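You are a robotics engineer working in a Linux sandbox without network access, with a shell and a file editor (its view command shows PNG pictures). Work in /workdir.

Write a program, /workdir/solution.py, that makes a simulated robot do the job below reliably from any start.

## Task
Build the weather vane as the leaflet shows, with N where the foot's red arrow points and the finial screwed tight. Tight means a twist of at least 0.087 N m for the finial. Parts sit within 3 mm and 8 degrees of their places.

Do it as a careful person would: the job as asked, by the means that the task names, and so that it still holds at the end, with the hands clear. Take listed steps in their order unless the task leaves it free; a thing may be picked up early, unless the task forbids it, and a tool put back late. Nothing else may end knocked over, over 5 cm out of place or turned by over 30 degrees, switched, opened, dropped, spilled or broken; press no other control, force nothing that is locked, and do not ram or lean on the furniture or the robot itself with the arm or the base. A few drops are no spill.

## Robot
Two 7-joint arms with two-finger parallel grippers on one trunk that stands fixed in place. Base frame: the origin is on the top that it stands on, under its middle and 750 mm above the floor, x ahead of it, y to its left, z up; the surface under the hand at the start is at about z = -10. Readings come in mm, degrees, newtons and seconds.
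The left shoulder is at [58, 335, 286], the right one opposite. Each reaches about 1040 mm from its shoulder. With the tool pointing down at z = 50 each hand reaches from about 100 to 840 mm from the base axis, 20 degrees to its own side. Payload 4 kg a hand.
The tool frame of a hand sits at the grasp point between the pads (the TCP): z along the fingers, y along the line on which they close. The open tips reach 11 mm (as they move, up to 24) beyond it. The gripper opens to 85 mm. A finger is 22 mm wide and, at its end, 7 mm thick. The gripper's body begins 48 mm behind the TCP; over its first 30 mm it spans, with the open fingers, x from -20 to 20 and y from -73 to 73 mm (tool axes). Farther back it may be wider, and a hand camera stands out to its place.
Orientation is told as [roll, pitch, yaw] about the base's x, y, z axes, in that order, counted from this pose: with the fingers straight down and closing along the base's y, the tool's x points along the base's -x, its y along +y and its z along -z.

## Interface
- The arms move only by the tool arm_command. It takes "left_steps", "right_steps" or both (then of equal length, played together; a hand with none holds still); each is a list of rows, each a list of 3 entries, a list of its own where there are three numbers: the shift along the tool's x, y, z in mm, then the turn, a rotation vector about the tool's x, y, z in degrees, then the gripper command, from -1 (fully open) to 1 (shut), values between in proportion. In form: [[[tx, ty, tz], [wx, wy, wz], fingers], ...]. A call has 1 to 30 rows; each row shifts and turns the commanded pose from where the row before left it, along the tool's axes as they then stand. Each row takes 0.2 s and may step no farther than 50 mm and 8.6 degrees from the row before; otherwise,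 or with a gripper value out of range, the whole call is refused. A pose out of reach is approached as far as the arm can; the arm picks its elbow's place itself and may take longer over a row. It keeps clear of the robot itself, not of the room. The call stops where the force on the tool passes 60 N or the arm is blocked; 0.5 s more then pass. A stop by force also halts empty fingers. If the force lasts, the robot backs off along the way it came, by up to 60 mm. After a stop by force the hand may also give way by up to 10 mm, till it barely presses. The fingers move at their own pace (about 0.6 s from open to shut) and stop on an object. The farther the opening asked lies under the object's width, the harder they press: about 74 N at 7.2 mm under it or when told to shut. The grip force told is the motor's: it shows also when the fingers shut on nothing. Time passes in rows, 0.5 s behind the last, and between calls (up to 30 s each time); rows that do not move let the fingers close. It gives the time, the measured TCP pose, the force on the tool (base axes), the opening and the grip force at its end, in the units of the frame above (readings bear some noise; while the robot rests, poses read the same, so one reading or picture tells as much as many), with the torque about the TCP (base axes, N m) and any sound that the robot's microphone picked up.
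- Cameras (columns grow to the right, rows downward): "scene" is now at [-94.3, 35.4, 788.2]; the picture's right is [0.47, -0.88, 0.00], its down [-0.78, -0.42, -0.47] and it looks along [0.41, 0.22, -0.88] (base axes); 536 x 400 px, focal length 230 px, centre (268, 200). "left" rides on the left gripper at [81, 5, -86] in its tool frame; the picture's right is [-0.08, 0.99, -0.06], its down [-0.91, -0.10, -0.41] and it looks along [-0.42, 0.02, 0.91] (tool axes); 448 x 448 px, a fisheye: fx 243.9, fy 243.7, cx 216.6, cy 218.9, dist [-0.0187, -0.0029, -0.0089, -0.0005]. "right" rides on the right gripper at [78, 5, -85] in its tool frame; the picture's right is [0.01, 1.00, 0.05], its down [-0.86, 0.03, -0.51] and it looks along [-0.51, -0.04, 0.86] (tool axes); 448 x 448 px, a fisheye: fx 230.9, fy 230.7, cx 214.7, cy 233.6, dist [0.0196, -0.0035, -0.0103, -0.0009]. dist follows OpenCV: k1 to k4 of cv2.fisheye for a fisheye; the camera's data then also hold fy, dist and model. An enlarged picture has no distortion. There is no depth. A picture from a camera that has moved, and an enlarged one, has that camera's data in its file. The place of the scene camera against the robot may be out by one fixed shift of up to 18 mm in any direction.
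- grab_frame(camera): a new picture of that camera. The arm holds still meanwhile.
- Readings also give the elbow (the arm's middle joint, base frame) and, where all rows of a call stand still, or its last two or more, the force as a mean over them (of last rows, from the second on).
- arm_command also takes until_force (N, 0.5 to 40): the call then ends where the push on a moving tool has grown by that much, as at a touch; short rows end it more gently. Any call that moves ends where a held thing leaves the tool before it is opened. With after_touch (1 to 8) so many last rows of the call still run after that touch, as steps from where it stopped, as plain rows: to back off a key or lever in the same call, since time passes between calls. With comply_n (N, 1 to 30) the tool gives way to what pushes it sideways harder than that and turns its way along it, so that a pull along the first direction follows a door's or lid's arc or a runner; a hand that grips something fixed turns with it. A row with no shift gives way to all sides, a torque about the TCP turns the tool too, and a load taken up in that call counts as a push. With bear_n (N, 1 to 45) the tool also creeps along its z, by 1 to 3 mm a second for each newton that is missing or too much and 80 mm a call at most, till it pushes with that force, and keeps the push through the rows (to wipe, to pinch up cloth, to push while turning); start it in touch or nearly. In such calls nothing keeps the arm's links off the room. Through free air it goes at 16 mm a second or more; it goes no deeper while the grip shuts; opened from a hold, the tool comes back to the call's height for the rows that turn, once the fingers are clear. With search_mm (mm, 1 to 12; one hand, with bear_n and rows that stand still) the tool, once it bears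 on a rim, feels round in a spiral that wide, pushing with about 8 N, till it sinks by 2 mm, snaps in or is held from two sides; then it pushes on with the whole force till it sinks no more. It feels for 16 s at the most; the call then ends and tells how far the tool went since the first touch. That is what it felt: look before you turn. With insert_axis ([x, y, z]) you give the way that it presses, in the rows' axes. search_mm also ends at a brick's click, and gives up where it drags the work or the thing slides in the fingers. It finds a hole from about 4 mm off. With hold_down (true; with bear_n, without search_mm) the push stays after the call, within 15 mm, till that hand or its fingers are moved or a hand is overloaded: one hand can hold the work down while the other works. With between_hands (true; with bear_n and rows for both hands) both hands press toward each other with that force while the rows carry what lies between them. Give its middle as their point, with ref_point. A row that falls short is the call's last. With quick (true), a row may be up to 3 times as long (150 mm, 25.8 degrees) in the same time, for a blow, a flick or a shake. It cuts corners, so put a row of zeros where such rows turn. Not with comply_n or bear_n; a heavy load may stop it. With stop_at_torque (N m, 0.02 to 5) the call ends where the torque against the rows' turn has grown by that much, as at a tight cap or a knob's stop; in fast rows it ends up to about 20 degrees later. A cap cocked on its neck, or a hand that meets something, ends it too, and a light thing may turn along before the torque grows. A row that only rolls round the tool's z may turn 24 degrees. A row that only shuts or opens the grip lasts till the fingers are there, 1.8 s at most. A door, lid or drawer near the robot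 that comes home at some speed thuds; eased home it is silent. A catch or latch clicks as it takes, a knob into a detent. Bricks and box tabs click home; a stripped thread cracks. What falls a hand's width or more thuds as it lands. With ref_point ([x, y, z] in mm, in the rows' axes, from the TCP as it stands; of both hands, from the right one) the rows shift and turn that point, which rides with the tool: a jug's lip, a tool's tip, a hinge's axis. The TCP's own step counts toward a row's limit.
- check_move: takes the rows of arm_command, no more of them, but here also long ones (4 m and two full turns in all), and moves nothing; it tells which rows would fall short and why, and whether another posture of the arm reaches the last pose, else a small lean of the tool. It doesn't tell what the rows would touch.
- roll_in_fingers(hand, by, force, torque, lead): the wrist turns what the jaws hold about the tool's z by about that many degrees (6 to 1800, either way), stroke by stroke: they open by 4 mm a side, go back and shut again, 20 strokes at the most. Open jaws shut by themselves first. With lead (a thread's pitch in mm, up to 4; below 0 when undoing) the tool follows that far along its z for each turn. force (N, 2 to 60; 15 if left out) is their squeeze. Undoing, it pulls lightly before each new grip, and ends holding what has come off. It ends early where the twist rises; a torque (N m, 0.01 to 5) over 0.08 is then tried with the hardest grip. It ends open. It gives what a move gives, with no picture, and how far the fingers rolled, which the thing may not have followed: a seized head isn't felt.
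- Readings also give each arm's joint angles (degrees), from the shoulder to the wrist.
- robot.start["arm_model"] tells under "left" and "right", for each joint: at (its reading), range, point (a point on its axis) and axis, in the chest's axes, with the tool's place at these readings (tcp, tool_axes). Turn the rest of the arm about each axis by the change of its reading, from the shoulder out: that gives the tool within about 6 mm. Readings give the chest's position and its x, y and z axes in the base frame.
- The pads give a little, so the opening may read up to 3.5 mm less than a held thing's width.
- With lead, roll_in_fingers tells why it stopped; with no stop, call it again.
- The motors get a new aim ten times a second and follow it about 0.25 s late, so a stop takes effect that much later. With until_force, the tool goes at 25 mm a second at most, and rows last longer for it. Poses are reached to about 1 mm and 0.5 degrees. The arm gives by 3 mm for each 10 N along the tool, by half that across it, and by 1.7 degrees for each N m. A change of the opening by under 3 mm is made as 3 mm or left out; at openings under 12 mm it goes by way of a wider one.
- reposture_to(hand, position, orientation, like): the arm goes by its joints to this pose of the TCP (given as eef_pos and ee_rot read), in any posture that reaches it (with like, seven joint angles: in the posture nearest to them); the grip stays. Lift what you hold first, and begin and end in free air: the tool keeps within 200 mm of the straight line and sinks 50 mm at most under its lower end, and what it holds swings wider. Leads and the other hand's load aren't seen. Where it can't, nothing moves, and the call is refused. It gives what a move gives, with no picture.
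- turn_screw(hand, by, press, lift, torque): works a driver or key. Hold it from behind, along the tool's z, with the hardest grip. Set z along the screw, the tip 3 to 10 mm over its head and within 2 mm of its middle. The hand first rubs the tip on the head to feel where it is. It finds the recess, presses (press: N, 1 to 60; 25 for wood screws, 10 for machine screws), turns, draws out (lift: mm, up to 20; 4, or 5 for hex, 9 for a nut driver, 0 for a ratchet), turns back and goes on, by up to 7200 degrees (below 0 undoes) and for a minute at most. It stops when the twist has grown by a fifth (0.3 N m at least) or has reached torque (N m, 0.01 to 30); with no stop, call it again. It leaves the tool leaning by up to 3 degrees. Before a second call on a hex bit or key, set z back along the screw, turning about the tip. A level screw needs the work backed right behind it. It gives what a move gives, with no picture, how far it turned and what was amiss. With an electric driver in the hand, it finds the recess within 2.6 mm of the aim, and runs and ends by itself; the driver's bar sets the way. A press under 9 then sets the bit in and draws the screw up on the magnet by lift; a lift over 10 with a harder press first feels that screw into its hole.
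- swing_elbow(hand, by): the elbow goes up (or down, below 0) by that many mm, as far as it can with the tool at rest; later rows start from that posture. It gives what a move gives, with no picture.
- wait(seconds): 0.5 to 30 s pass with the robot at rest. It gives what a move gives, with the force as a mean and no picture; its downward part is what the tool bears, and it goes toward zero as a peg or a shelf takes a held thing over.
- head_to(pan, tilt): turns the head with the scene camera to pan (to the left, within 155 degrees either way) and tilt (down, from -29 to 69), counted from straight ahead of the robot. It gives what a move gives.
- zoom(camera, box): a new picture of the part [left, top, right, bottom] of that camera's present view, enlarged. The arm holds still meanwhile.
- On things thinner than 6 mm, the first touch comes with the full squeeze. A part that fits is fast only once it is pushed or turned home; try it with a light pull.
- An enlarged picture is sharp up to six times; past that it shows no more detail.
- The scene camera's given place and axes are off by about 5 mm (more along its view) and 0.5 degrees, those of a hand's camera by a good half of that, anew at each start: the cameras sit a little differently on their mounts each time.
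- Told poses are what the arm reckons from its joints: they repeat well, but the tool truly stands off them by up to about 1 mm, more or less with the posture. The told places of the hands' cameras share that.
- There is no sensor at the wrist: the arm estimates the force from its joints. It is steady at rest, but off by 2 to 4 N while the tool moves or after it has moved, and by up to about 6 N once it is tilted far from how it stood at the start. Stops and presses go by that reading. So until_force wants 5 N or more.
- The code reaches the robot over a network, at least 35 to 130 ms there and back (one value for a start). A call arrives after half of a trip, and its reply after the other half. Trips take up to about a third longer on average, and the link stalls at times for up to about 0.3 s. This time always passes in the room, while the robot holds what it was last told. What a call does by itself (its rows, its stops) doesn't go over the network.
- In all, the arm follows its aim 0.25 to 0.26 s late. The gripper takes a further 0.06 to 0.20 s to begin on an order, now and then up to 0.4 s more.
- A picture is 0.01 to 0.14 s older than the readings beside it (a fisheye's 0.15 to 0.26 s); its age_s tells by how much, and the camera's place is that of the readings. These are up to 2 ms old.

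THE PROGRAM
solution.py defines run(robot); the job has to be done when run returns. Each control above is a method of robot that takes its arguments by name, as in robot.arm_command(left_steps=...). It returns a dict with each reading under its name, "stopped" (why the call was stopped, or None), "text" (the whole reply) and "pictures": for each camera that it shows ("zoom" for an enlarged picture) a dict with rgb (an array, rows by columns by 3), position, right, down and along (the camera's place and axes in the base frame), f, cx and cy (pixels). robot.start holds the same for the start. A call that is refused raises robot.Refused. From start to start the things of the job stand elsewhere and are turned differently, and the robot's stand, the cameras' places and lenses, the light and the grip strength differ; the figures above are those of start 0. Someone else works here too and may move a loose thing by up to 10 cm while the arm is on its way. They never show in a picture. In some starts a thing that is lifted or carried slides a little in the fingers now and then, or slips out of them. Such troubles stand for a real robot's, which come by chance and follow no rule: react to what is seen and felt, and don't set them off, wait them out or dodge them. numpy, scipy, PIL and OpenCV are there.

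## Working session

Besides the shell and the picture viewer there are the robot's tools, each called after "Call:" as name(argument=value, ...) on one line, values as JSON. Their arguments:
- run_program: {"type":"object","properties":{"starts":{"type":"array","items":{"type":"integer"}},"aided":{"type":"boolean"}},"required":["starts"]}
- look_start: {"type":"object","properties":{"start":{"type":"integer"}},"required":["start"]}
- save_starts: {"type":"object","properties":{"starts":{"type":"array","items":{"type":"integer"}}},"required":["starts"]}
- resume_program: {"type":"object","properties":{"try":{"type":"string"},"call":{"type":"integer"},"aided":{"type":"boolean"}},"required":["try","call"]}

Start 0 reads:
time: 0.0
left_eef_pos: [341.6, 422.5, 443.0]
left_ee_rot: [0.0, 0.0, 0.0]
left_force: [0.0, 0.0, 0.0]
left_moment: [0.0, 0.0, 0.0]
left_finger_gap: 85.3
left_finger_force: 0.1
left_joint angles: [-19.1, -2.0, -0.6, 83.5, 0.0, 98.5, -161.5]
left_elbow: [45.1, 330.1, 706.1]
right_eef_pos: [371.7, 57.9, 343.3]
right_ee_rot: [0.0, 0.0, 0.0]
right_force: [0.0, 0.0, 0.0]
right_moment: [0.0, 0.0, 0.0]
right_finger_gap: 85.3
right_finger_force: 0.1
right_joint angles: [52.5, 25.8, 2.5, 66.4, -1.1, 87.9, 129.8]
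right_elbow: [176.2, -188.1, 665.1]
chest position: [0.1, -0.3, 285.9]
chest axes: [[1.0, 0.0, 0.0], [0.0, 1.0, 0.0], [0.0, 0.0, 1.0]]
head pan, tilt: [28.3, 61.9]
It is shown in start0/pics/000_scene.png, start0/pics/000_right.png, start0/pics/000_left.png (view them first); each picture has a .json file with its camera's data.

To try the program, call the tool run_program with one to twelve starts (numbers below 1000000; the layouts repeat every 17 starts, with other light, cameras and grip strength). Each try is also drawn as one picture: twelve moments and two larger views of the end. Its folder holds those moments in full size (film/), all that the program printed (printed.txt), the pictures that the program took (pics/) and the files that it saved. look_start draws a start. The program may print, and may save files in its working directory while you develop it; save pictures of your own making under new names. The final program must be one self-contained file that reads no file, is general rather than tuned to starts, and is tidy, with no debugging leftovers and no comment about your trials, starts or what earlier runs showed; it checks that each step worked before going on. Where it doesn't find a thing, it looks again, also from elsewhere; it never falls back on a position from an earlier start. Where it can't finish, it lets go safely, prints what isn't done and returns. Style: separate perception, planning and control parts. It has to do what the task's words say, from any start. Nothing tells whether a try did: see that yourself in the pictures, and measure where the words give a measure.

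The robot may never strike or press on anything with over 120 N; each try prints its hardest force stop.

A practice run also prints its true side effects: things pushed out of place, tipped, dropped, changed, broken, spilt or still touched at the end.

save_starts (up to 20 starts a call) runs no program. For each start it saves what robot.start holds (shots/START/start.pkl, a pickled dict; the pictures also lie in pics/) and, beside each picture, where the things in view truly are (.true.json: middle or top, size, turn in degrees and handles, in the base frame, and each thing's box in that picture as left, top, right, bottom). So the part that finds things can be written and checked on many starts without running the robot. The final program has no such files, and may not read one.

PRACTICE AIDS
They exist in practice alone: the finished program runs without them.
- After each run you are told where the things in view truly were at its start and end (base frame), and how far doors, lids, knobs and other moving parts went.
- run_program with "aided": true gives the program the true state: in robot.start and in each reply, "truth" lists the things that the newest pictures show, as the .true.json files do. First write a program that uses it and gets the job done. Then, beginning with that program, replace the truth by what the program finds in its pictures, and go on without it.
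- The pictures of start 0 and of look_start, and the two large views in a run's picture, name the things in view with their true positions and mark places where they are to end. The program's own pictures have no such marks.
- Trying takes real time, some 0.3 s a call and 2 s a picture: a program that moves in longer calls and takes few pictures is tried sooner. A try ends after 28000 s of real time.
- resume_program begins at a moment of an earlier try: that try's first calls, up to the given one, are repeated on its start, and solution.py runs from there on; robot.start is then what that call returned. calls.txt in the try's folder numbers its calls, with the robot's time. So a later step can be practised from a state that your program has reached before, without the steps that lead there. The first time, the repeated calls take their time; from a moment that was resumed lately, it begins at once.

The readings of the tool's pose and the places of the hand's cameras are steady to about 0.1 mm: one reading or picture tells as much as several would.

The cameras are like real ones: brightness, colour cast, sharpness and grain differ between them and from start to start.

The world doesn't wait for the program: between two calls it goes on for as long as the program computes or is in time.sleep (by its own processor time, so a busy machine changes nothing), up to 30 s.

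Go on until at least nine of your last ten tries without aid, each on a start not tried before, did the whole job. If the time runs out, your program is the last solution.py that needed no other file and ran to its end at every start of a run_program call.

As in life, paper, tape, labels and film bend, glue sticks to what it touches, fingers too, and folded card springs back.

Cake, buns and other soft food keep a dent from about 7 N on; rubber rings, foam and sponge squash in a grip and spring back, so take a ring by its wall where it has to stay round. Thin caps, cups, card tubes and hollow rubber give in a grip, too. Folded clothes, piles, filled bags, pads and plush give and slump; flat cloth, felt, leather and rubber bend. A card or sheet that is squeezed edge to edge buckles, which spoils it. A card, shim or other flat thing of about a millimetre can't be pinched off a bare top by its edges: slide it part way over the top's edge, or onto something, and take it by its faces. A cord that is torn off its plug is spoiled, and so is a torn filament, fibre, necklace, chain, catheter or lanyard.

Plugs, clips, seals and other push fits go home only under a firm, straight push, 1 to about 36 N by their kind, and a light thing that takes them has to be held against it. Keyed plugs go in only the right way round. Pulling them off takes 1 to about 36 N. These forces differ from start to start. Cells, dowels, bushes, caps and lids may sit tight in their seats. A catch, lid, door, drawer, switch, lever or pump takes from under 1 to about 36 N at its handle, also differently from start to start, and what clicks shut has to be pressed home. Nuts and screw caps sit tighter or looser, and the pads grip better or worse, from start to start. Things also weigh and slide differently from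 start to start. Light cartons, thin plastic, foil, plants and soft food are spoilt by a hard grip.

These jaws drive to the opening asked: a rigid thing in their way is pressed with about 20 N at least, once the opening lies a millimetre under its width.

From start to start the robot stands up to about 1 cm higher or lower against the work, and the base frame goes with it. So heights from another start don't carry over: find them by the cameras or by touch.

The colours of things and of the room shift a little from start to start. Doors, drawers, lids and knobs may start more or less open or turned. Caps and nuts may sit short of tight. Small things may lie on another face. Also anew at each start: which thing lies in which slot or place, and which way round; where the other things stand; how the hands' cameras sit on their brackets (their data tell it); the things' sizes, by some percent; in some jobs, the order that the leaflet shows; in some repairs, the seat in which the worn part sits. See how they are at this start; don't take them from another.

```bash
cd /workdir && ls -laR . | head -50 && cat start0/pics/*.json; nproc; free -g; python3 -c "import cv2, scipy, numpy; print(cv2.__version__, scipy.__version__, numpy.__version__)"; pip list 2>/dev/null
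```

```text
.:
total 16
drwxr-xr-x  4 agent agent 4096 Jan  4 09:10 .
drwxr-xr-x 22 root  root  4096 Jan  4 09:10 ..
drwxr-xr-x  2 agent agent 4096 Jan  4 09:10 pics
drwxr-xr-x  3 agent agent 4096 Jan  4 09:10 start0

./pics:
total 8
drwxr-xr-x 2 agent agent 4096 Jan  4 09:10 .
drwxr-xr-x 4 agent agent 4096 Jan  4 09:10 ..

./start0:
total 12
drwxr-xr-x 3 agent agent 4096 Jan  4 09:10 .
drwxr-xr-x 4 agent agent 4096 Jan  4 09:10 ..
drwxr-xr-x 2 agent agent 4096 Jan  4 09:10 pics

./start0/pics:
total 876
drwxr-xr-x 2 agent agent   4096 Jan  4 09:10 .
drwxr-xr-x 3 agent agent   4096 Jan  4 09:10 ..
-rw-r--r-- 1 agent agent    274 Jan  1  1970 000_left.json
-rw-r--r-- 1 agent agent 261169 Jan  1  1970 000_left.png
-rw-r--r-- 1 agent agent    273 Jan  1  1970 000_right.json
-rw-r--r-- 1 agent agent 286431 Jan  1  1970 000_right.png
-rw-r--r-- 1 agent agent    190 Jan  1  1970 000_scene.json
-rw-r--r-- 1 agent agent 327325 Jan  1  1970 000_scene.png
{"position": [261.0, 427.6, 528.8], "right": [0.0832, 0.9945, 0.0636], "down": [0.9047, -0.1022, 0.4135], "along": [0.4177, 0.0231, -0.9083], "f": 243.9, "cx": 216.6, "cy": 218.9, "fy": 243.7, "dist": [-0.0187, -0.0029, -0.0089, -0.0005], "model": "fisheye", "age_s": 0.186}{"position": [294.2, 63.1, 427.4], "right": [-0.008, 0.9987, -0.0505], "down": [0.8617, 0.0325, 0.5063], "along": [0.5073, -0.0395, -0.8609], "f": 230.9, "cx": 214.7, "cy": 233.6, "fy": 230.7, "dist": [0.0196, -0.0035, -0.0103, -0.0009], "model": "fisheye", "age_s": 0.168}{"position": [-94.3, 35.4, 788.2], "right": [0.474, -0.8805, 0.0], "down": [-0.7766, -0.418, -0.4712], "along": [0.415, 0.2234, -0.882], "f": 229.7, "cx": 268.0, "cy": 200.0, "age_s": 0.023}2
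               total        used        free      shared  buff/cache   available
Mem:               3           0           3           0           0           3
Swap:              0           0           0
4.12.0 1.16.1 2.3.5
```

View /workdir/start0/pics/000_scene.png

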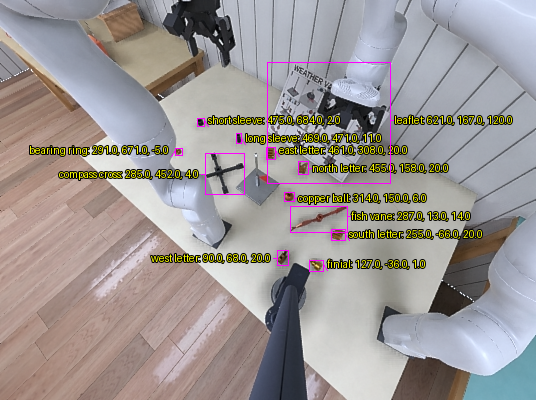

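View /workdir/start0/pics/000_right.png

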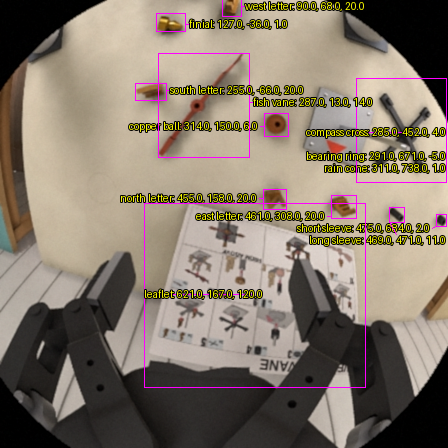

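View /workdir/start0/pics/000_left.png

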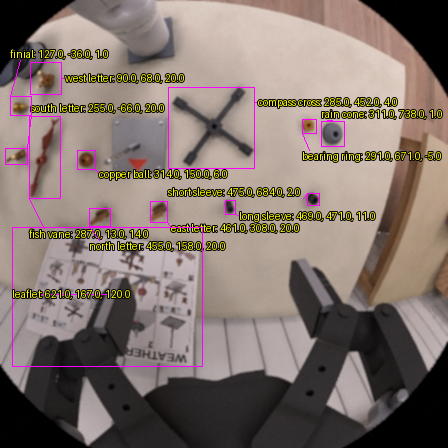

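Call:
save_starts(starts=[0,1,2,3,4,5,6,7,8,9,10,11,12,13,14,15,16])

```text
shots/0: start.pkl, pics/000_scene.true.json, pics/000_right.true.json, pics/000_left.true.json
shots/1: start.pkl, pics/000_scene.true.json, pics/000_right.true.json, pics/000_left.true.json
shots/2: start.pkl, pics/000_scene.true.json, pics/000_right.true.json, pics/000_left.true.json
shots/3: start.pkl, pics/000_scene.true.json, pics/000_right.true.json, pics/000_left.true.json
shots/4: start.pkl, pics/000_scene.true.json, pics/000_right.true.json, pics/000_left.true.json
shots/5: start.pkl, pics/000_scene.true.json, pics/000_right.true.json, pics/000_left.true.json
shots/6: start.pkl, pics/000_scene.true.json, pics/000_right.true.json, pics/000_left.true.json
shots/7: start.pkl, pics/000_scene.true.json, pics/000_right.true.json, pics/000_left.true.json
shots/8: start.pkl, pics/000_scene.true.json, pics/000_right.true.json, pics/000_left.true.json
shots/9: start.pkl, pics/000_scene.true.json, pics/000_right.true.json, pics/000_left.true.json
shots/10: start.pkl, pics/000_scene.true.json, pics/000_right.true.json, pics/000_left.true.json
shots/11: start.pkl, pics/000_scene.true.json, pics/000_right.true.json, pics/000_left.true.json
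shots/12: start.pkl, pics/000_scene.true.json, pics/000_right.true.json, pics/000_left.true.json
shots/13: start.pkl, pics/000_scene.true.json, pics/000_right.true.json, pics/000_left.true.json
shots/14: start.pkl, pics/000_scene.true.json, pics/000_right.true.json, pics/000_left.true.json
shots/15: start.pkl, pics/000_scene.true.json, pics/000_right.true.json, pics/000_left.true.json
shots/16: start.pkl, pics/000_scene.true.json, pics/000_right.true.json, pics/000_left.true.json
```

Call:
look_start(start=1)

```text
time: 0.0
left_eef_pos: [348.4, 417.2, 416.6]
left_ee_rot: [0.0, 0.0, 0.0]
left_force: [0.0, 0.0, 0.0]
left_moment: [0.0, 0.0, 0.0]
left_finger_gap: 85.2
left_finger_force: 0.0
left_joint angles: [-17.1, -1.7, -0.1, 88.1, 0.0, 93.6, -162.9]
left_elbow: [46.0, 331.0, 706.0]
right_eef_pos: [457.4, 48.5, 361.7]
right_ee_rot: [0.1, 0.0, 0.0]
right_force: [0.0, 0.0, 0.0]
right_moment: [0.0, 0.0, 0.0]
right_finger_gap: 85.2
right_finger_force: 0.0
right_joint angles: [41.0, 34.4, -5.6, 48.9, 3.2, 96.8, 134.7]
right_elbow: [242.1, -178.0, 633.1]
chest position: [-0.0, -0.0, 285.9]
chest axes: [[1.0, 0.0002, 0.0], [-0.0002, 1.0, 0.0], [0.0, 0.0, 1.0]]
head pan, tilt: [17.6, 61.6]
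pictures: runs/002_start1/pics/000_scene.png, runs/002_start1/pics/000_right.png, runs/002_start1/pics/000_left.png
```

```bash
cd /workdir && for f in shots/0/pics/*.true.json; do echo $f; cat $f; echo; done; python3 -c "
import pickle
d=pickle.load(open('shots/0/start.pkl','rb'))
for k,v in d.items():
    if k=='pictures':
        for c,p in v.items(): print(c,{a:(b.shape if a=='rgb' else b) for a,b in p.items()})
    else: print(k,repr(v))
"; python3 --version; which gcc g++ cc; python3 -c "help('modules')" 2>/dev/null | head -100
```

```text
shots/0/pics/000_left.true.json
{"time_s": 0.0, "things": [{"name": "rain cone", "centre": [311.0, 738.0, 1.0], "size": [54.0, 54.0, 21.0], "yaw": -103.0, "tilt": 0, "foot_top_z": [-10.0, 11.0], "box": [321, 121, 344, 146]}, {"name": "short sleeve", "centre": [475.0, 684.0, 2.0], "size": [27.0, 27.0, 23.0], "yaw": 147.0, "tilt": 0, "foot_top_z": [-10.0, 13.0], "box": [307, 193, 319, 205]}, {"name": "compass cross", "centre": [285.0, 452.0, 4.0], "size": [207.0, 207.0, 27.0], "yaw": -41.0, "tilt": 0, "foot_top_z": [-10.0, 17.0], "box": [168, 87, 254, 168]}, {"name": "copper ball", "centre": [314.0, 150.0, 6.0], "size": [38.0, 38.0, 31.0], "yaw": -40.0, "tilt": 0, "foot_top_z": [-10.0, 22.0], "box": [77, 150, 95, 169]}, {"name": "long sleeve", "centre": [469.0, 471.0, 11.0], "size": [19.0, 19.0, 42.0], "yaw": -106.0, "tilt": 0, "foot_top_z": [-10.0, 32.0], "box": [225, 200, 235, 214]}, {"name": "bearing ring", "centre": [291.0, 671.0, -5.0], "size": [29.0, 29.0, 10.0], "yaw": 109.0, "tilt": 0, "foot_top_z": [-10.0, 1.0], "box": [302, 119, 316, 133]}, {"name": "fish vane", "centre": [287.0, 13.0, 14.0], "size": [232.0, 23.0, 48.0], "yaw": -39.0, "tilt": 0, "foot_top_z": [-10.0, 38.0], "box": [29, 116, 60, 198]}, {"name": "north letter",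 "centre": [455.0, 158.0, 20.0], "size": [33.0, 21.0, 59.0], "yaw": 102.0, "tilt": 0, "foot_top_z": [-10.0, 49.0], "box": [89, 208, 110, 226]}, {"name": "east letter", "centre": [461.0, 308.0, 20.0], "size": [33.0, 21.0, 59.0], "yaw": 112.0, "tilt": 0, "foot_top_z": [-10.0, 49.0], "box": [150, 201, 167, 222]}, {"name": "south letter", "centre": [255.0, -66.0, 20.0], "size": [33.0, 21.0, 59.0], "yaw": -80.0, "tilt": 0, "foot_top_z": [-10.0, 49.0], "box": [5, 148, 27, 164]}, {"name": "west letter", "centre": [90.0, 68.0, 20.0], "size": [42.0, 21.0, 59.0], "yaw": 168.0, "tilt": 0, "foot_top_z": [-10.0, 49.0], "box": [30, 62, 61, 94]}, {"name": "finial", "centre": [127.0, -36.0, 1.0], "size": [29.0, 29.0, 44.0], "yaw": 127.0, "tilt": 107, "foot_top_z": [-23.0, 26.0], "box": [10, 96, 31, 115]}, {"name": "leaflet", "centre": [621.0, 167.0, 120.0], "size": [410.0, 188.0, 259.0], "yaw": -105.0, "tilt": 0, "foot_top_z": [-10.0, 249.0], "box": [12, 227, 202, 366]}]}
shots/0/pics/000_right.true.json
{"time_s": 0.0, "things": [{"name": "rain cone", "centre": [311.0, 738.0, 1.0], "size": [54.0, 54.0, 21.0], "yaw": -103.0, "tilt": 0, "foot_top_z": [-10.0, 11.0], "box": [455, 155, 471, 182]}, {"name": "short sleeve", "centre": [475.0, 684.0, 2.0], "size": [27.0, 27.0, 23.0], "yaw": 147.0, "tilt": 0, "foot_top_z": [-10.0, 13.0], "box": [436, 214, 446, 226]}, {"name": "compass cross", "centre": [285.0, 452.0, 4.0], "size": [207.0, 207.0, 27.0], "yaw": -41.0, "tilt": 0, "foot_top_z": [-10.0, 17.0], "box": [356, 78, 446, 182]}, {"name": "copper ball", "centre": [314.0, 150.0, 6.0], "size": [38.0, 38.0, 31.0], "yaw": -40.0, "tilt": 0, "foot_top_z": [-10.0, 22.0], "box": [264, 113, 288, 136]}, {"name": "long sleeve", "centre": [469.0, 471.0, 11.0], "size": [19.0, 19.0, 42.0], "yaw": -106.0,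 "tilt": 0, "foot_top_z": [-10.0, 32.0], "box": [389, 207, 404, 222]}, {"name": "bearing ring", "centre": [291.0, 671.0, -5.0], "size": [29.0, 29.0, 10.0], "yaw": 109.0, "tilt": 0, "foot_top_z": [-10.0, 1.0], "box": [449, 149, 460, 166]}, {"name": "fish vane", "centre": [287.0, 13.0, 14.0], "size": [232.0, 23.0, 48.0], "yaw": -39.0, "tilt": 0, "foot_top_z": [-10.0, 38.0], "box": [158, 53, 249, 157]}, {"name": "north letter", "centre": [455.0, 158.0, 20.0], "size": [33.0, 21.0, 59.0], "yaw": 102.0, "tilt": 0, "foot_top_z": [-10.0, 49.0], "box": [263, 189, 286, 209]}, {"name": "east letter", "centre": [461.0, 308.0, 20.0], "size": [33.0, 21.0, 59.0], "yaw": 112.0, "tilt": 0, "foot_top_z": [-10.0, 49.0], "box": [331, 195, 356, 218]}, {"name": "south letter", "centre": [255.0, -66.0, 20.0], "size": [33.0, 21.0, 59.0], "yaw": -80.0, "tilt": 0, "foot_top_z": [-10.0, 49.0], "box": [135, 83, 166, 100]}, {"name": "west letter", "centre": [90.0, 68.0, 20.0], "size": [42.0, 21.0, 59.0], "yaw": 168.0, "tilt": 0, "foot_top_z": [-10.0, 49.0], "box": [222, -14, 241, 16]}, {"name": "finial", "centre": [127.0, -36.0, 1.0], "size": [29.0, 29.0, 44.0], "yaw": 127.0, "tilt": 107, "foot_top_z": [-23.0, 26.0], "box": [156, 13, 185, 31]}, {"name": "leaflet", "centre": [621.0, 167.0, 120.0], "size": [410.0, 188.0, 259.0], "yaw": -105.0, "tilt": 0, "foot_top_z": [-10.0, 249.0], "box": [144, 203, 365, 387]}]}
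shots/0/pics/000_scene.true.json
{"time_s": 0.0, "things": [{"name": "rain cone", "centre": [311.0, 738.0, 1.0], "size": [54.0, 54.0, 21.0], "yaw": -103.0, "tilt": 0, "foot_top_z": [-10.0, 11.0]}, {"name": "short sleeve", "centre": [475.0, 684.0, 2.0], "size": [27.0, 27.0, 23.0], "yaw": 147.0, "tilt": 0, "foot_top_z": [-10.0, 13.0], "box": [197, 118, 204, 126]}, {"name": "compass cross", "centre": [285.0, 452.0, 4.0], "size": [207.0, 207.0, 27.0], "yaw": -41.0, "tilt": 0, "foot_top_z": [-10.0, 17.0], "box": [205, 153, 244, 194]}, {"name": "copper ball", "centre": [314.0, 150.0, 6.0], "size": [38.0, 38.0, 31.0], "yaw": -40.0, "tilt": 0, "foot_top_z": [-10.0, 22.0], "box": [284, 192, 294, 201]}, {"name": "long sleeve", "centre": [469.0, 471.0, 11.0], "size": [19.0, 19.0, 42.0], "yaw": -106.0, "tilt": 0, "foot_top_z": [-10.0, 32.0], "box": [236, 133, 241, 143]}, {"name": "bearing ring", "centre": [291.0, 671.0, -5.0], "size": [29.0, 29.0, 10.0], "yaw": 109.0, "tilt": 0, "foot_top_z": [-10.0, 1.0], "box": [175, 148, 182, 155]}, {"name": "fish vane", "centre": [287.0, 13.0, 14.0], "size": [232.0, 23.0, 48.0], "yaw": -39.0, "tilt": 0, "foot_top_z": [-10.0, 38.0], "box": [290, 206, 347, 232]}, {"name": "north letter", "centre": [455.0, 158.0, 20.0], "size": [33.0, 21.0, 59.0], "yaw": 102.0, "tilt": 0, "foot_top_z": [-10.0, 49.0], "box": [298, 161, 308, 174]}, {"name": "east letter", "centre": [461.0, 308.0, 20.0], "size": [33.0, 21.0, 59.0], "yaw": 112.0, "tilt": 0, "foot_top_z": [-10.0, 49.0], "box": [266, 147, 275, 159]}, {"name": "south letter", "centre": [255.0, -66.0, 20.0], "size": [33.0, 21.0, 59.0], "yaw": -80.0, "tilt": 0, "foot_top_z": [-10.0, 49.0], "box": [331, 229, 345, 240]}, {"name": "west letter", "centre": [90.0, 68.0, 20.0], "size": [42.0, 21.0, 59.0], "yaw":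 168.0, "tilt": 0, "foot_top_z": [-10.0, 49.0], "box": [277, 250, 288, 265]}, {"name": "finial", "centre": [127.0, -36.0, 1.0], "size": [29.0, 29.0, 44.0], "yaw": 127.0, "tilt": 107, "foot_top_z": [-23.0, 26.0], "box": [309, 260, 323, 271]}, {"name": "leaflet", "centre": [621.0, 167.0, 120.0], "size": [410.0, 188.0, 259.0], "yaw": -105.0, "tilt": 0, "foot_top_z": [-10.0, 249.0], "box": [267, 62, 390, 183]}]}
stopped None
text 'time: 0.0\nleft_eef_pos: [341.6, 422.5, 443.0]\nleft_ee_rot: [0.0, 0.0, 0.0]\nleft_force: [0.0, 0.0, 0.0]\nleft_moment: [0.0, 0.0, 0.0]\nleft_finger_gap: 85.3\nleft_finger_force: 0.1\nleft_joint angles: [-19.1, -2.0, -0.6, 83.5, 0.0, 98.5, -161.5]\nleft_elbow: [45.1, 330.1, 706.1]\nright_eef_pos: [371.7, 57.9, 343.3]\nright_ee_rot: [0.0, 0.0, 0.0]\nright_force: [0.0, 0.0, 0.0]\nright_moment: [0.0, 0.0, 0.0]\nright_finger_gap: 85.3\nright_finger_force: 0.1\nright_joint angles: [52.5, 25.8, 2.5, 66.4, -1.1, 87.9, 129.8]\nright_elbow: [176.2, -188.1, 665.1]\nchest position: [0.1, -0.3, 285.9]\nchest axes: [[1.0, 0.0, 0.0], [0.0, 1.0, 0.0], [0.0, 0.0, 1.0]]\nhead pan, tilt: [28.3, 61.9]'
time 0.0
left_eef_pos [341.6, 422.5, 443.0]
left_ee_rot [0.0, 0.0, 0.0]
left_force [0.0, 0.0, 0.0]
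left_moment [0.0, 0.0, 0.0]
left_finger_gap 85.3
left_finger_force 0.1
left_joint angles [-19.1, -2.0, -0.6, 83.5, 0.0, 98.5, -161.5]
left_elbow [45.1, 330.1, 706.1]
right_eef_pos [371.7, 57.9, 343.3]
right_ee_rot [0.0, 0.0, 0.0]
right_force [0.0, 0.0, 0.0]
right_moment [0.0, 0.0, 0.0]
right_finger_gap 85.3
right_finger_force 0.1
right_joint angles [52.5, 25.8, 2.5, 66.4, -1.1, 87.9, 129.8]
right_elbow [176.2, -188.1, 665.1]
chest position [0.1, -0.3, 285.9]
chest axes [[1.0, 0.0, 0.0], [0.0, 1.0, 0.0], [0.0, 0.0, 1.0]]
head pan, tilt [28.3, 61.9]
scene {'position': array([-94.3,  35.4, 788.2]), 'right': array([ 0.474 , -0.8805,  0.    ]), 'down': array([-0.7766, -0.418 , -0.4712]), 'along': array([ 0.415 ,  0.2234, -0.882 ]), 'f': 229.7, 'cx': 268.0, 'cy': 200.0, 'age_s': 0.023, 'rgb': (400, 536, 3)}
right {'position': array([294.2,  63.1, 427.4]), 'right': array([-0.008 ,  0.9987, -0.0505]), 'down': array([0.8617, 0.0325, 0.5063]), 'along': array([ 0.5073, -0.0395, -0.8609]), 'f': 230.9, 'cx': 214.7, 'cy': 233.6, 'fy': 230.7, 'dist': array([ 0.0196, -0.0035, -0.0103, -0.0009]), 'model': 'fisheye', 'age_s': 0.168, 'rgb': (448, 448, 3)}
left {'position': array([261. , 427.6, 528.8]), 'right': array([0.0832, 0.9945, 0.0636]), 'down': array([ 0.9047, -0.1022,  0.4135]), 'along': array([ 0.4177,  0.0231, -0.9083]), 'f': 243.9, 'cx': 216.6, 'cy': 218.9, 'fy': 243.7, 'dist': array([-0.0187, -0.0029, -0.0089, -0.0005]), 'model': 'fisheye', 'age_s': 0.186, 'rgb': (448, 448, 3)}
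arm_model {'left': {'at': [-19.11, -1.96, -0.59, 83.49, -0.01, 98.47, -161.47], 'range': [[-175.0, 175.0], [-126.0, 126.0], [-175.0, 175.0], [2.0, 145.0], [-175.0, 175.0], [-117.0, 117.0], [-175.0, 175.0]], 'point': [[60.0, 330.0, -128.3], [58.2, 335.1, 0.0], [49.4, 338.7, 210.3], [44.6, 330.4, 420.5], [242.1, 389.8, 451.2], [341.5, 422.9, 466.8], [341.6, 422.7, 299.4]], 'axis': [[0.0, 0.0, -1.0], [-0.3274, 0.9449, 0.0], [-0.0323, -0.0112, 0.9994], [-0.3177, 0.9482, 0.0004], [0.9379, 0.3141, 0.1472], [-0.3176, 0.9482, 0.0001], [0.0, 0.0001, -1.0]], 'slides': [False, False, False, False, False, False, False], 'tcp': [341.6, 422.8, 157.3], 'tool_axes': [[-1.0, 0.0001, 0.0], [0.0001, 1.0, 0.0001], [0.0, 0.0001, -1.0]]}, 'right': {'at': [52.53, 25.78, 2.53, 66.39, -1.09, 87.85, 129.8], 'range': [[-175.0, 175.0], [-126.0, 126.0], [-175.0, 175.0], [2.0, 145.0], [-175.0, 175.0], [-117.0, 117.0], [-175.0, 175.0]], 'point': [[60.0, -330.0, -128.3], [64.3, -333.3, 0.0], [125.0, -264.5, 189.5], [175.8, -187.8, 378.8], [304.1, -23.7, 370.9], [371.7, 57.8, 366.9], [371.6, 57.9, 199.4]], 'axis': [[0.0, 0.0, 1.0], [-0.7937, 0.6083, 0.0], [-0.2646, -0.3452, -0.9004], [-0.7688, 0.6392, -0.0192], [-0.6394, -0.7679, 0.0375], [-0.7685, 0.6399, -0.0002], [-0.0002, 0.0001, 1.0]], 'slides': [False, False, False, False, False, False, False], 'tcp': [371.7, 57.9, 57.4], 'tool_axes': [[-1.0, -0.0004, -0.0002], [-0.0004, 1.0, -0.0001], [0.0002, -0.0001, -1.0]]}}
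Python 3.13.15

Please wait a moment while I gather a list of all available modules...

OpenGL              _stat               fcntl               readline
PIL                 _statistics         filecmp             reprlib
__future__          _string             fileinput           resource
__hello__           _strptime           fnmatch             rlcompleter
__phello__          _struct             fractions           robot_link
_abc                _suggestions        fsspec              runpy
_aix_support        _symtable           ftplib              sched
_android_support    _sysconfig          functools           scipy
_apple_support      _sysconfigdata__linux_x86_64-linux-gnu gc                  secrets
_ast                _testbuffer         genericpath         select
_asyncio            _testcapi           getopt              selectors
_bisect             _testclinic         getpass             shelve
_blake2             _testclinic_limited gettext             shlex
_bz2                _testexternalinspection glfw                shutil
_codecs             _testimportmultiple glob                signal
_codecs_cn          _testinternalcapi   graphlib            site
_codecs_hk          _testlimitedcapi    grp                 smtplib
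_codecs_iso2022     _testmultiphase     gzip                socket
_codecs_jp          _testsinglephase    hashlib             socketserver
_codecs_kr          _thread             heapq               sqlite3
_codecs_tw          _threading_local    hmac                sre_compile
_collections        _tokenize           html                sre_constants
_collections_abc    _tracemalloc        http                sre_parse
_colorize           _typing             idlelib             ssl
_compat_pickle      _uuid               imaplib             stat
_compression        _warnings           importlib           statistics
_contextvars        _weakref            importlib_resources string
_csv                _weakrefset         inspect             stringprep
_ctypes             _xxtestfuzz         io                  struct
_ctypes_test        _zoneinfo           ipaddress           subprocess
_curses             abc                 itertools           symtable
_curses_panel       absl                json                sys
_datetime           antigravity         keyword             sysconfig
_dbm                argparse            linecache           syslog
_decimal            array               locale              tabnanny
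_elementtree        ast                 logging             tarfile
_functools          asyncio             lzma                tempfile
_gdbm               atexit              mailbox             termios
_hashlib            base64              marshal             test
_heapq              bdb                 math                textwrap
_imp                binascii            mimetypes           this
_interpchannels     bisect              mmap                threading
_interpqueues       builtins            modulefinder        time
_interpreters       bz2                 mujoco              timeit
_io                 cProfile            multiprocessing     tkinter
_ios_support        calendar            netrc               token
_json               cmath               ntpath              tokenize
_locale             cmd                 nturl2path          tomllib
_lsprof             code                numbers             trace
_lzma               codecs              numpy               traceback
_markupbase         codeop              opcode              tracemalloc
_md5                collections         operator            tty
_multibytecodec     colorsys            optparse            turtle
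_multiprocessing    compileall          os                  turtledemo
_opcode             concurrent          pathlib             types
_opcode_metadata    configparser        pdb                 typing
_operator           contextlib          pickle              typing_extensions
_osx_support        contextvars         pickletools         unicodedata
_pickle             copy                pkgutil             unittest
_posixshmem         copyreg             platform            urllib
_posixsubprocess    csv                 plistlib            uuid
_py_abc             ctypes              poplib              venv
_pydatetime         curses              posix               warnings
_pydecimal          cv2                 posixpath           wave
_pyio               dataclasses         pprint              weakref
_pylong             datetime            profile             webbrowser
_pyrepl             dbm                 pstats              wsgiref
_queue              decimal             pty                 xml
_random             difflib             pwd                 xmlrpc
_sha1               dis                 py_compile          xxlimited
_sha2               doctest             pyclbr              xxlimited_35
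_sha3               email               pydoc               xxsubtype
_signal             encodings           pydoc_data          zipapp
_sitebuiltins       ensurepip           pyexpat             zipfile
_socket             enum                queue               zipimport
_sqlite3            errno               quopri              zipp
_sre                etils               random              zlib
_ssl                faulthandler        re                  zoneinfo

Enter any module name to get more help.  Or, type "modules spam" to search
for modules whose name or summary contain the string "spam".
which: no gcc in (/usr/local/sbin:/usr/local/bin:/usr/sbin:/usr/bin:/sbin:/bin)
which: no g++ in (/usr/local/sbin:/usr/local/bin:/usr/sbin:/usr/bin:/sbin:/bin)
which: no cc in (/usr/local/sbin:/usr/local/bin:/usr/sbin:/usr/bin:/sbin:/bin)
```

View /workdir/runs/002_start1/pics/000_scene.png

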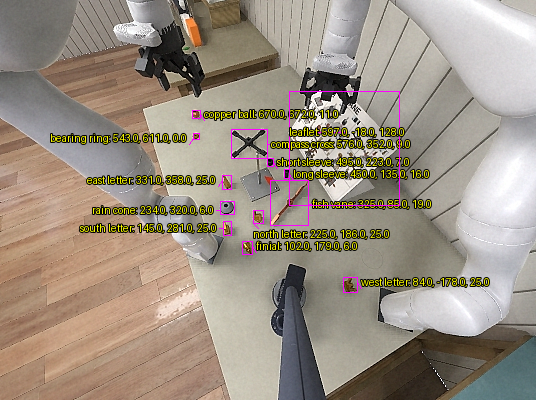

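```bash
cd /workdir && cat > /tmp/lst.py <<'E'
import json,glob,pickle
for s in range(17):
    th={}
    for f in glob.glob(f'shots/{s}/pics/*.true.json'):
        for t in json.load(open(f))['things']: th[t['name']]=t
    d=pickle.load(open(f'shots/{s}/start.pkl','rb'))
    print('==',s,d['left_eef_pos'],d['right_eef_pos'],d['head pan, tilt'], 'z',th['leaflet']['foot_top_z'])
    print('; '.join(f"{n.split()[0]} {[int(v) for v in t['centre'][:2]]} {int(t['yaw'])}"+(f" T{t['tilt']}" if t['tilt'] else '') for n,t in sorted(th.items())))
    if s<6: print('   ', ' '.join(f"{n.split()[0]}{[int(v) for v in t['size']]}" for n,t in sorted(th.items())))
E
python3 /tmp/lst.py
python3 - <<'E'
from PIL import Image
import pickle
W=Image.new('RGB',(536*3,400*3))
for i,s in enumerate(range(0,9)):
    d=pickle.load(open(f'/workdir/shots/{s}/start.pkl','rb'))
    W.paste(Image.fromarray(d['pictures']['scene']['rgb']),(536*(i%3),400*(i//3)))
W.save('/tmp/m.png')
E
```

```text
== 0 [341.6, 422.5, 443.0] [371.7, 57.9, 343.3] [28.3, 61.9] z [-10.0, 249.0]
bearing [291, 671] 109; compass [285, 452] -41; copper [314, 150] -40; east [461, 308] 112; finial [127, -36] 127 T107; fish [287, 13] -39; leaflet [621, 167] -105; long [469, 471] -106; north [455, 158] 102; rain [311, 738] -103; short [475, 684] 147; south [255, -66] -80; west [90, 68] 168
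    bearing[29, 29, 10] compass[207, 207, 27] copper[38, 38, 31] east[33, 21, 59] finial[29, 29, 44] fish[232, 23, 48] leaflet[410, 188, 259] long[19, 19, 42] north[33, 21, 59] rain[54, 54, 21] short[27, 27, 23] south[33, 21, 59] west[42, 21, 59]
== 1 [348.4, 417.2, 416.6] [457.4, 48.5, 361.7] [17.6, 61.6] z [-5.0, 261.0]
bearing [543, 611] 10; compass [576, 352] -114; copper [670, 672] 164; east [331, 358] 50; finial [102, 179] -131 T109; fish [325, 85] 158; leaflet [597, -18] -139; long [450, 135] -127; north [225, 186] 74; rain [234, 320] 47; short [495, 223] -38; south [145, 281] -146; west [84, -178] -148
    bearing[30, 30, 11] compass[210, 210, 28] copper[38, 38, 32] east[34, 21, 59] finial[30, 30, 45] fish[236, 23, 49] leaflet[421, 193, 266] long[19, 19, 42] north[34, 21, 59] rain[55, 55, 21] short[28, 28, 23] south[34, 21, 59] west[42, 21, 59]Traceback (most recent call last):
  File "/tmp/lst.py", line 7, in <module>
    print('==',s,d['left_eef_pos'],d['right_eef_pos'],d['head pan, tilt'], 'z',th['leaflet']['foot_top_z'])
                                                                               ~~^^^^^^^^^^^
KeyError: 'leaflet'
```

View /tmp/m.png

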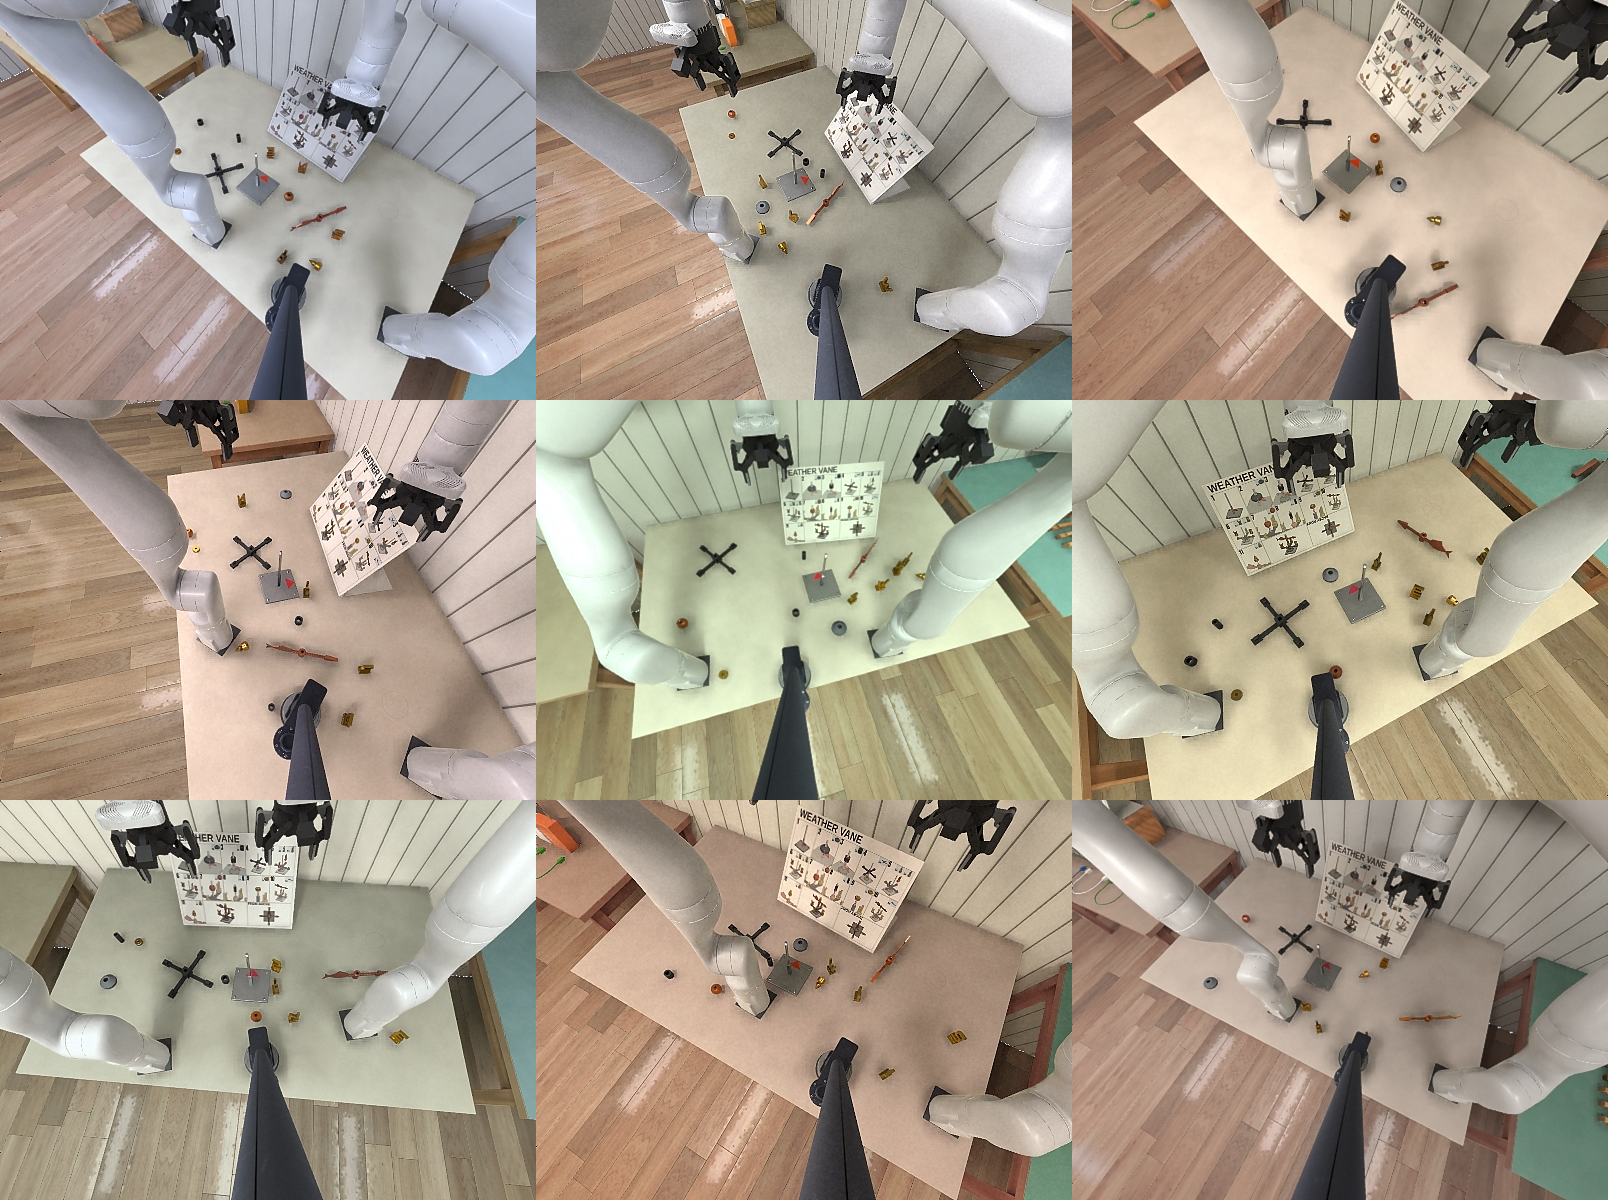

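```bash
cd /workdir && cat > /tmp/lst.py <<'E'
import json,glob,pickle
for s in range(17):
    th={}
    for f in glob.glob(f'shots/{s}/pics/*.true.json'):
        for t in json.load(open(f))['things']: th[t['name']]=t
    d=pickle.load(open(f'shots/{s}/start.pkl','rb'))
    print('==',s,d['left_eef_pos'],d['right_eef_pos'],d['head pan, tilt'], 'z',th['compass cross']['foot_top_z'], th['compass cross']['size'][0])
    print('; '.join(f"{n.split()[0][:4]} {int(t['centre'][0])},{int(t['centre'][1])}"+(f" T{t['tilt']}" if t['tilt'] else '') for n,t in sorted(th.items())))
E
python3 /tmp/lst.py
```

```text
== 0 [341.6, 422.5, 443.0] [371.7, 57.9, 343.3] [28.3, 61.9] z [-10.0, 17.0] 207.0
bear 291,671; comp 285,452; copp 314,150; east 461,308; fini 127,-36 T107; fish 287,13; leaf 621,167; long 469,471; nort 455,158; rain 311,738; shor 475,684; sout 255,-66; west 90,68
== 1 [348.4, 417.2, 416.6] [457.4, 48.5, 361.7] [17.6, 61.6] z [-5.0, 23.0] 210.0
bear 543,611; comp 576,352; copp 670,672; east 331,358; fini 102,179 T109; fish 325,85; leaf 597,-18; long 450,135; nort 225,186; rain 234,320; shor 495,223; sout 145,281; west 84,-178
== 2 [337.1, 425.8, 449.7] [375.7, 19.2, 445.7] [40.2, 67.4] z [-9.0, 17.0] 195.0
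bear 364,822; comp 284,533; copp 386,296; east 160,-99; fini 269,-16 T109; fish 52,-120; long 82,561; nort 104,193; rain 299,134; shor 393,770; sout 298,212; west 221,831
== 3 [306.3, 448.4, 441.9] [375.6, 19.8, 376.8] [32.1, 61.8] z [-6.0, 20.0] 199.0
bear 295,618; comp 396,430; copp 336,688; east 52,-115; fini 66,245 T109; fish 151,79; leaf 624,135; long -30,75; nort 586,607; rain 743,482; shor 241,139; sout 206,-103; west 347,168
== 4 [460.1, -1.1, 384.4] [354.9, -411.4, 419.7] [-8.4, 64.0] z [-6.0, 22.0] 211.0
bear 41,234; comp 520,261; copp 242,379; east 380,-524; fini 304,-563 T107; fish 420,-352; leaf 638,-243; long 471,-106; nort 341,-471; rain 140,-184; shor 222,-36; sout 241,-258; west 280,-382
== 5 [371.3, -66.0, 413.9] [350.4, -415.1, 428.8] [-13.0, 62.9] z [-10.0, 18.0] 212.0
bear 92,242; comp 285,94; copp 91,-40; east 282,-352; fini 225,-465 T109; fish 501,-460; leaf 630,7; long 312,284; nort 187,-358; rain 421,-93; shor 216,366; sout 362,-630; west 422,-258
== 6 [352.5, 131.3, 397.7] [355.0, -127.0, 405.0] [-9.0, 68.8] z [-10.0, 18.0] 210.0
bear 509,396; comp 343,219; copp 139,-3; east -4,-438; fini 134,-412 T107; fish 236,-375; leaf 614,-4; long 528,462; nort 114,-123; rain 356,498; shor 294,85; sout 311,-101; west 227,-84
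== 7 [305.8, 449.3, 469.8] [374.2, 37.5, 447.2] [31.1, 68.1] z [-6.0, 21.0] 204.0
bear 187,709; comp 240,491; copp 23,466; east 65,-139; fini 222,178 T110; fish 430,9; long 202,367; nort 248,45; rain 326,318; shor -17,646; sout 277,-279; west 292,170
== 8 [312.4, 337.5, 415.0] [374.8, 34.6, 357.3] [25.6, 68.8] z [-9.0, 19.0] 210.0
bear 233,526; comp 375,463; copp 370,733; east 85,-14; fini 333,101 T109; fish 265,-207; leaf 603,205; long 213,619; nort 97,248; rain 20,672; shor 267,641; sout 419,41; west 42,165
== 9 [317.7, 441.1, 432.6] [368.5, 74.4, 343.8] [28.7, 68.8] z [-7.0, 19.0] 194.0
bear 487,357; comp 336,218; copp 220,605; east 20,-168; fini -117,-162 T109; fish 160,-16; leaf 531,-4; long 106,448; nort -153,90; rain 410,513; shor -9,240; sout 128,-141; west 310,32
== 10 [459.1, -29.1, 398.8] [306.8, -448.6, 399.4] [-10.9, 67.7] z [-8.0, 18.0] 195.0
bear -122,64; comp 251,10; copp 17,145; east 205,-269; fini 459,-649 T106; fish 622,-450; leaf 571,22; long -33,185; nort 404,-250; rain 449,-148; shor 144,302; sout 520,-507; west 461,-364
== 11 [341.6, 157.5, 427.0] [348.6, -140.8, 465.3] [5.9, 63.2] z [-2.0, 26.0] 210.0
bear 269,362; comp 404,201; copp 232,222; east 146,-163; fini 162,-447 T107; fish 377,-198; long 137,38; nort 303,78; rain 208,502; shor 159,178; sout 382,-322; west 410,-37
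== 12 [282.1, 248.7, 431.8] [368.7, -72.1, 344.8] [0.5, 65.8] z [-10.0, 18.0] 209.0
bear 283,424; comp 356,220; copp 496,418; east 226,-309; fini -14,-377 T109; fish 174,-202; leaf 524,-196; long 125,230; nort 108,-79; rain 225,427; shor 355,402; sout 374,-157; west 239,-440
== 13 [319.8, 439.2, 446.0] [376.1, 0.8, 380.8] [19.8, 66.5] z [-5.0, 22.0] 206.0
bear 446,570; comp 421,429; copp 287,640; east 336,85; fini 426,1 T107; fish 5,-157; leaf 619,182; long 207,653; nort 142,46; rain 122,169; shor 118,466; sout 278,58; west 226,-122
== 14 [326.4, 434.2, 450.4] [376.2, 7.3, 352.9] [28.3, 61.8] z [-9.0, 18.0] 206.0
bear 146,377; comp 340,489; copp 5,510; east 325,212; fini 219,89 T109; fish 372,-212; long 152,697; nort 211,-104; rain 143,793; shor 367,657; sout 307,46; west 252,-223
== 15 [310.4, 446.2, 457.8] [459.2, 29.9, 362.4] [17.3, 67.2] z [0.0, 27.0] 206.0
bear 386,675; comp 325,426; copp 194,171; east 87,152; fini 244,-8 T109; fish 106,-144; leaf 535,56; long 388,145; nort 541,643; rain 594,470; shor 475,533; sout 327,56; west -134,-69
== 16 [366.7, 83.0, 377.3] [313.7, -208.0, 400.2] [-12.1, 63.0] z [-4.0, 23.0] 203.0
bear 199,245; comp 360,32; copp 17,219; east 474,-539; fini 201,-352 T109; fish 443,-293; leaf 612,-112; long 78,-20; nort 261,-315; rain 136,239; shor 193,-31; sout 389,-157; west 246,-397
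```

```bash
cd /workdir && cat > solution.py <<'E'
import numpy as np, pickle
def run(robot):
    def z(cam,box):
        r=robot.zoom(camera=cam,box=box)
        p=r['pictures']['zoom']
        print(r['text'], p['rgb'].shape, {k:v for k,v in p.items() if k!='rgb'})
    print(robot.start.get('truth'))
    z('scene',[270,0,430,155])
    z('scene',[235,125,315,205])
    r=robot.head_to(pan=20,tilt=45)
    print(r['text'], list(r.keys()))
    r=robot.grab_frame(camera='scene')
    print(r['text'], list(r.keys()))
    z('scene',[190,130,340,270])
    z('scene',[200,140,280,200])
    z('scene',[260,140,340,200])
    z('scene',[200,185,280,245])
    z('scene',[260,185,340,245])
    z('left',[100,100,300,300])
    z('right',[224,200,424,400])
E
```

```text
(no output)
```

Call:
run_program(starts=[2], aided=true)

```text
start 2: the program ran to its end; ended at 2 s after 11 calls; force stops 0; side effects: none; picture: runs/003_start2/film.png
truly, at the start (base frame, mm): rain cone middle [299.0, 134.0, 1.0], turned -160.0 degrees; short sleeve middle [393.0, 770.0, 2.0], turned 44.0 degrees; compass cross middle [284.0, 533.0, 4.0], turned -51.0 degrees; copper ball middle [386.0, 296.0, 6.0], turned 13.0 degrees; long sleeve middle [82.0, 561.0, 11.0], turned -131.0 degrees; bearing ring middle [364.0, 822.0, -4.0], turned 161.0 degrees; fish vane middle [52.0, -120.0, 14.0], turned -26.0 degrees; north letter middle [104.0, 193.0, 19.0], turned -67.0 degrees; east letter middle [160.0, -99.0, 19.0], turned -34.0 degrees; south letter middle [298.0, 212.0, 19.0], turned -131.0 degrees; west letter middle [221.0, 831.0, 19.0], turned -52.0 degrees; finial middle [269.0, -16.0, 2.0], turned 108.0 degrees
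truly, at the end (base frame, mm): rain cone middle [299.0, 134.0, 1.0], turned -160.0 degrees; short sleeve middle [393.0, 770.0, 2.0], turned 44.0 degrees; compass cross middle [284.0, 533.0, 4.0], turned -51.0 degrees; copper ball middle [386.0, 296.0, 6.0], turned 13.0 degrees; long sleeve middle [82.0, 561.0, 11.0], turned -131.0 degrees; bearing ring middle [364.0, 822.0, -4.0], turned 161.0 degrees; fish vane middle [52.0, -120.0, 14.0], turned -26.0 degrees; north letter middle [104.0, 193.0, 19.0], turned -67.0 degrees; east letter middle [160.0, -99.0, 19.0], turned -34.0 degrees; south letter middle [298.0, 212.0, 19.0], turned -131.0 degrees; west letter middle [221.0, 831.0, 19.0], turned -52.0 degrees; finial middle [269.0, -16.0, 2.0], turned 108.0 degrees
.0]]
head pan, tilt: [20.0, 45.1] ['stopped', 'text', 'time', 'left_eef_pos', 'left_ee_rot', 'left_force', 'left_moment', 'left_finger_gap', 'left_finger_force', 'left_joint angles', 'left_elbow', 'right_eef_pos', 'right_ee_rot', 'right_force', 'right_moment', 'right_finger_gap', 'right_finger_force', 'right_joint angles', 'right_elbow', 'chest position', 'chest axes', 'head pan, tilt', 'truth', 'pictures']
taken ['stopped', 'text', 'taken', 'truth', 'pictures']
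2.86 times; it has an f, cx and cy of its own (400, 536, 3) {'position': array([-69.4,  32.9, 813.5]), 'right': array([ 0.3414, -0.9399,  0.    ]), 'down': array([-0.6657, -0.2418, -0.7059]), 'along': array([ 0.6635,  0.241 , -0.7083]), 'f': 768.3, 'cx': 276.6, 'cy': 200.0, 'age_s': 0.032}
6.67 times; it has an f, cx and cy of its own (400, 536, 3) {'position': array([-69.3,  32.9, 813.5]), 'right': array([ 0.3414, -0.9399,  0.    ]), 'down': array([-0.6657, -0.2418, -0.7059]), 'along': array([ 0.6635,  0.241 , -0.7083]), 'f': 1792.6, 'cx': 454.7, 'cy': 400.0, 'age_s': 0.035}
6.67 times; it has an f, cx and cy of its own (400, 536, 3) {'position': array([-69.3,  32.9, 813.5]), 'right': array([ 0.3414, -0.9399,  0.    ]), 'down': array([-0.6657, -0.2418, -0.7059]), 'along': array([ 0.6635,  0.241 , -0.7083]), 'f': 1792.6, 'cx': 54.7, 'cy': 400.0, 'age_s': 0.015}
6.67 times; it has an f, cx and cy of its own (400, 536, 3) {'position': array([-69.3,  32.9, 813.5]), 'right': array([ 0.3414, -0.9399,  0.    ]), 'down': array([-0.6657, -0.2418, -0.706 ]), 'along': array([ 0.6635,  0.241 , -0.7083]), 'f': 1792.6, 'cx': 454.7, 'cy': 100.0, 'age_s': 0.028}
6.67 times; it has an f, cx and cy of its own (400, 536, 3) {'position': array([-69.3,  32.9, 813.5]), 'right': array([ 0.3414, -0.9399,  0.    ]), 'down': array([-0.6657, -0.2418, -0.706 ]), 'along': array([ 0.6635,  0.241 , -0.7083]), 'f': 1792.6, 'cx': 54.7, 'cy': 100.0, 'age_s': 0.031}
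1.91 times; it has an f, cx and cy of its own (448, 448, 3) {'position': array([257.5, 430.4, 535.1]), 'right': array([-0.0609,  0.9937, -0.0933]), 'down': array([0.9057, 0.0944, 0.4134]), 'along': array([ 0.4196, -0.0593, -0.9058]), 'f': 469.0, 'cx': 260.4, 'cy': 281.0, 'age_s': 0.178}
1.27 times; it has an f, cx and cy of its own (448, 448, 3) {'position': array([301.9,  19.5, 526. ]), 'right': array([ 0.0607,  0.9979, -0.0243]), 'down': array([ 0.9287, -0.0475,  0.3678]), 'along': array([ 0.3659, -0.0449, -0.9295]), 'f': 313.6, 'cx': 11.8, 'cy': 36.9, 'age_s': 0.26}
```

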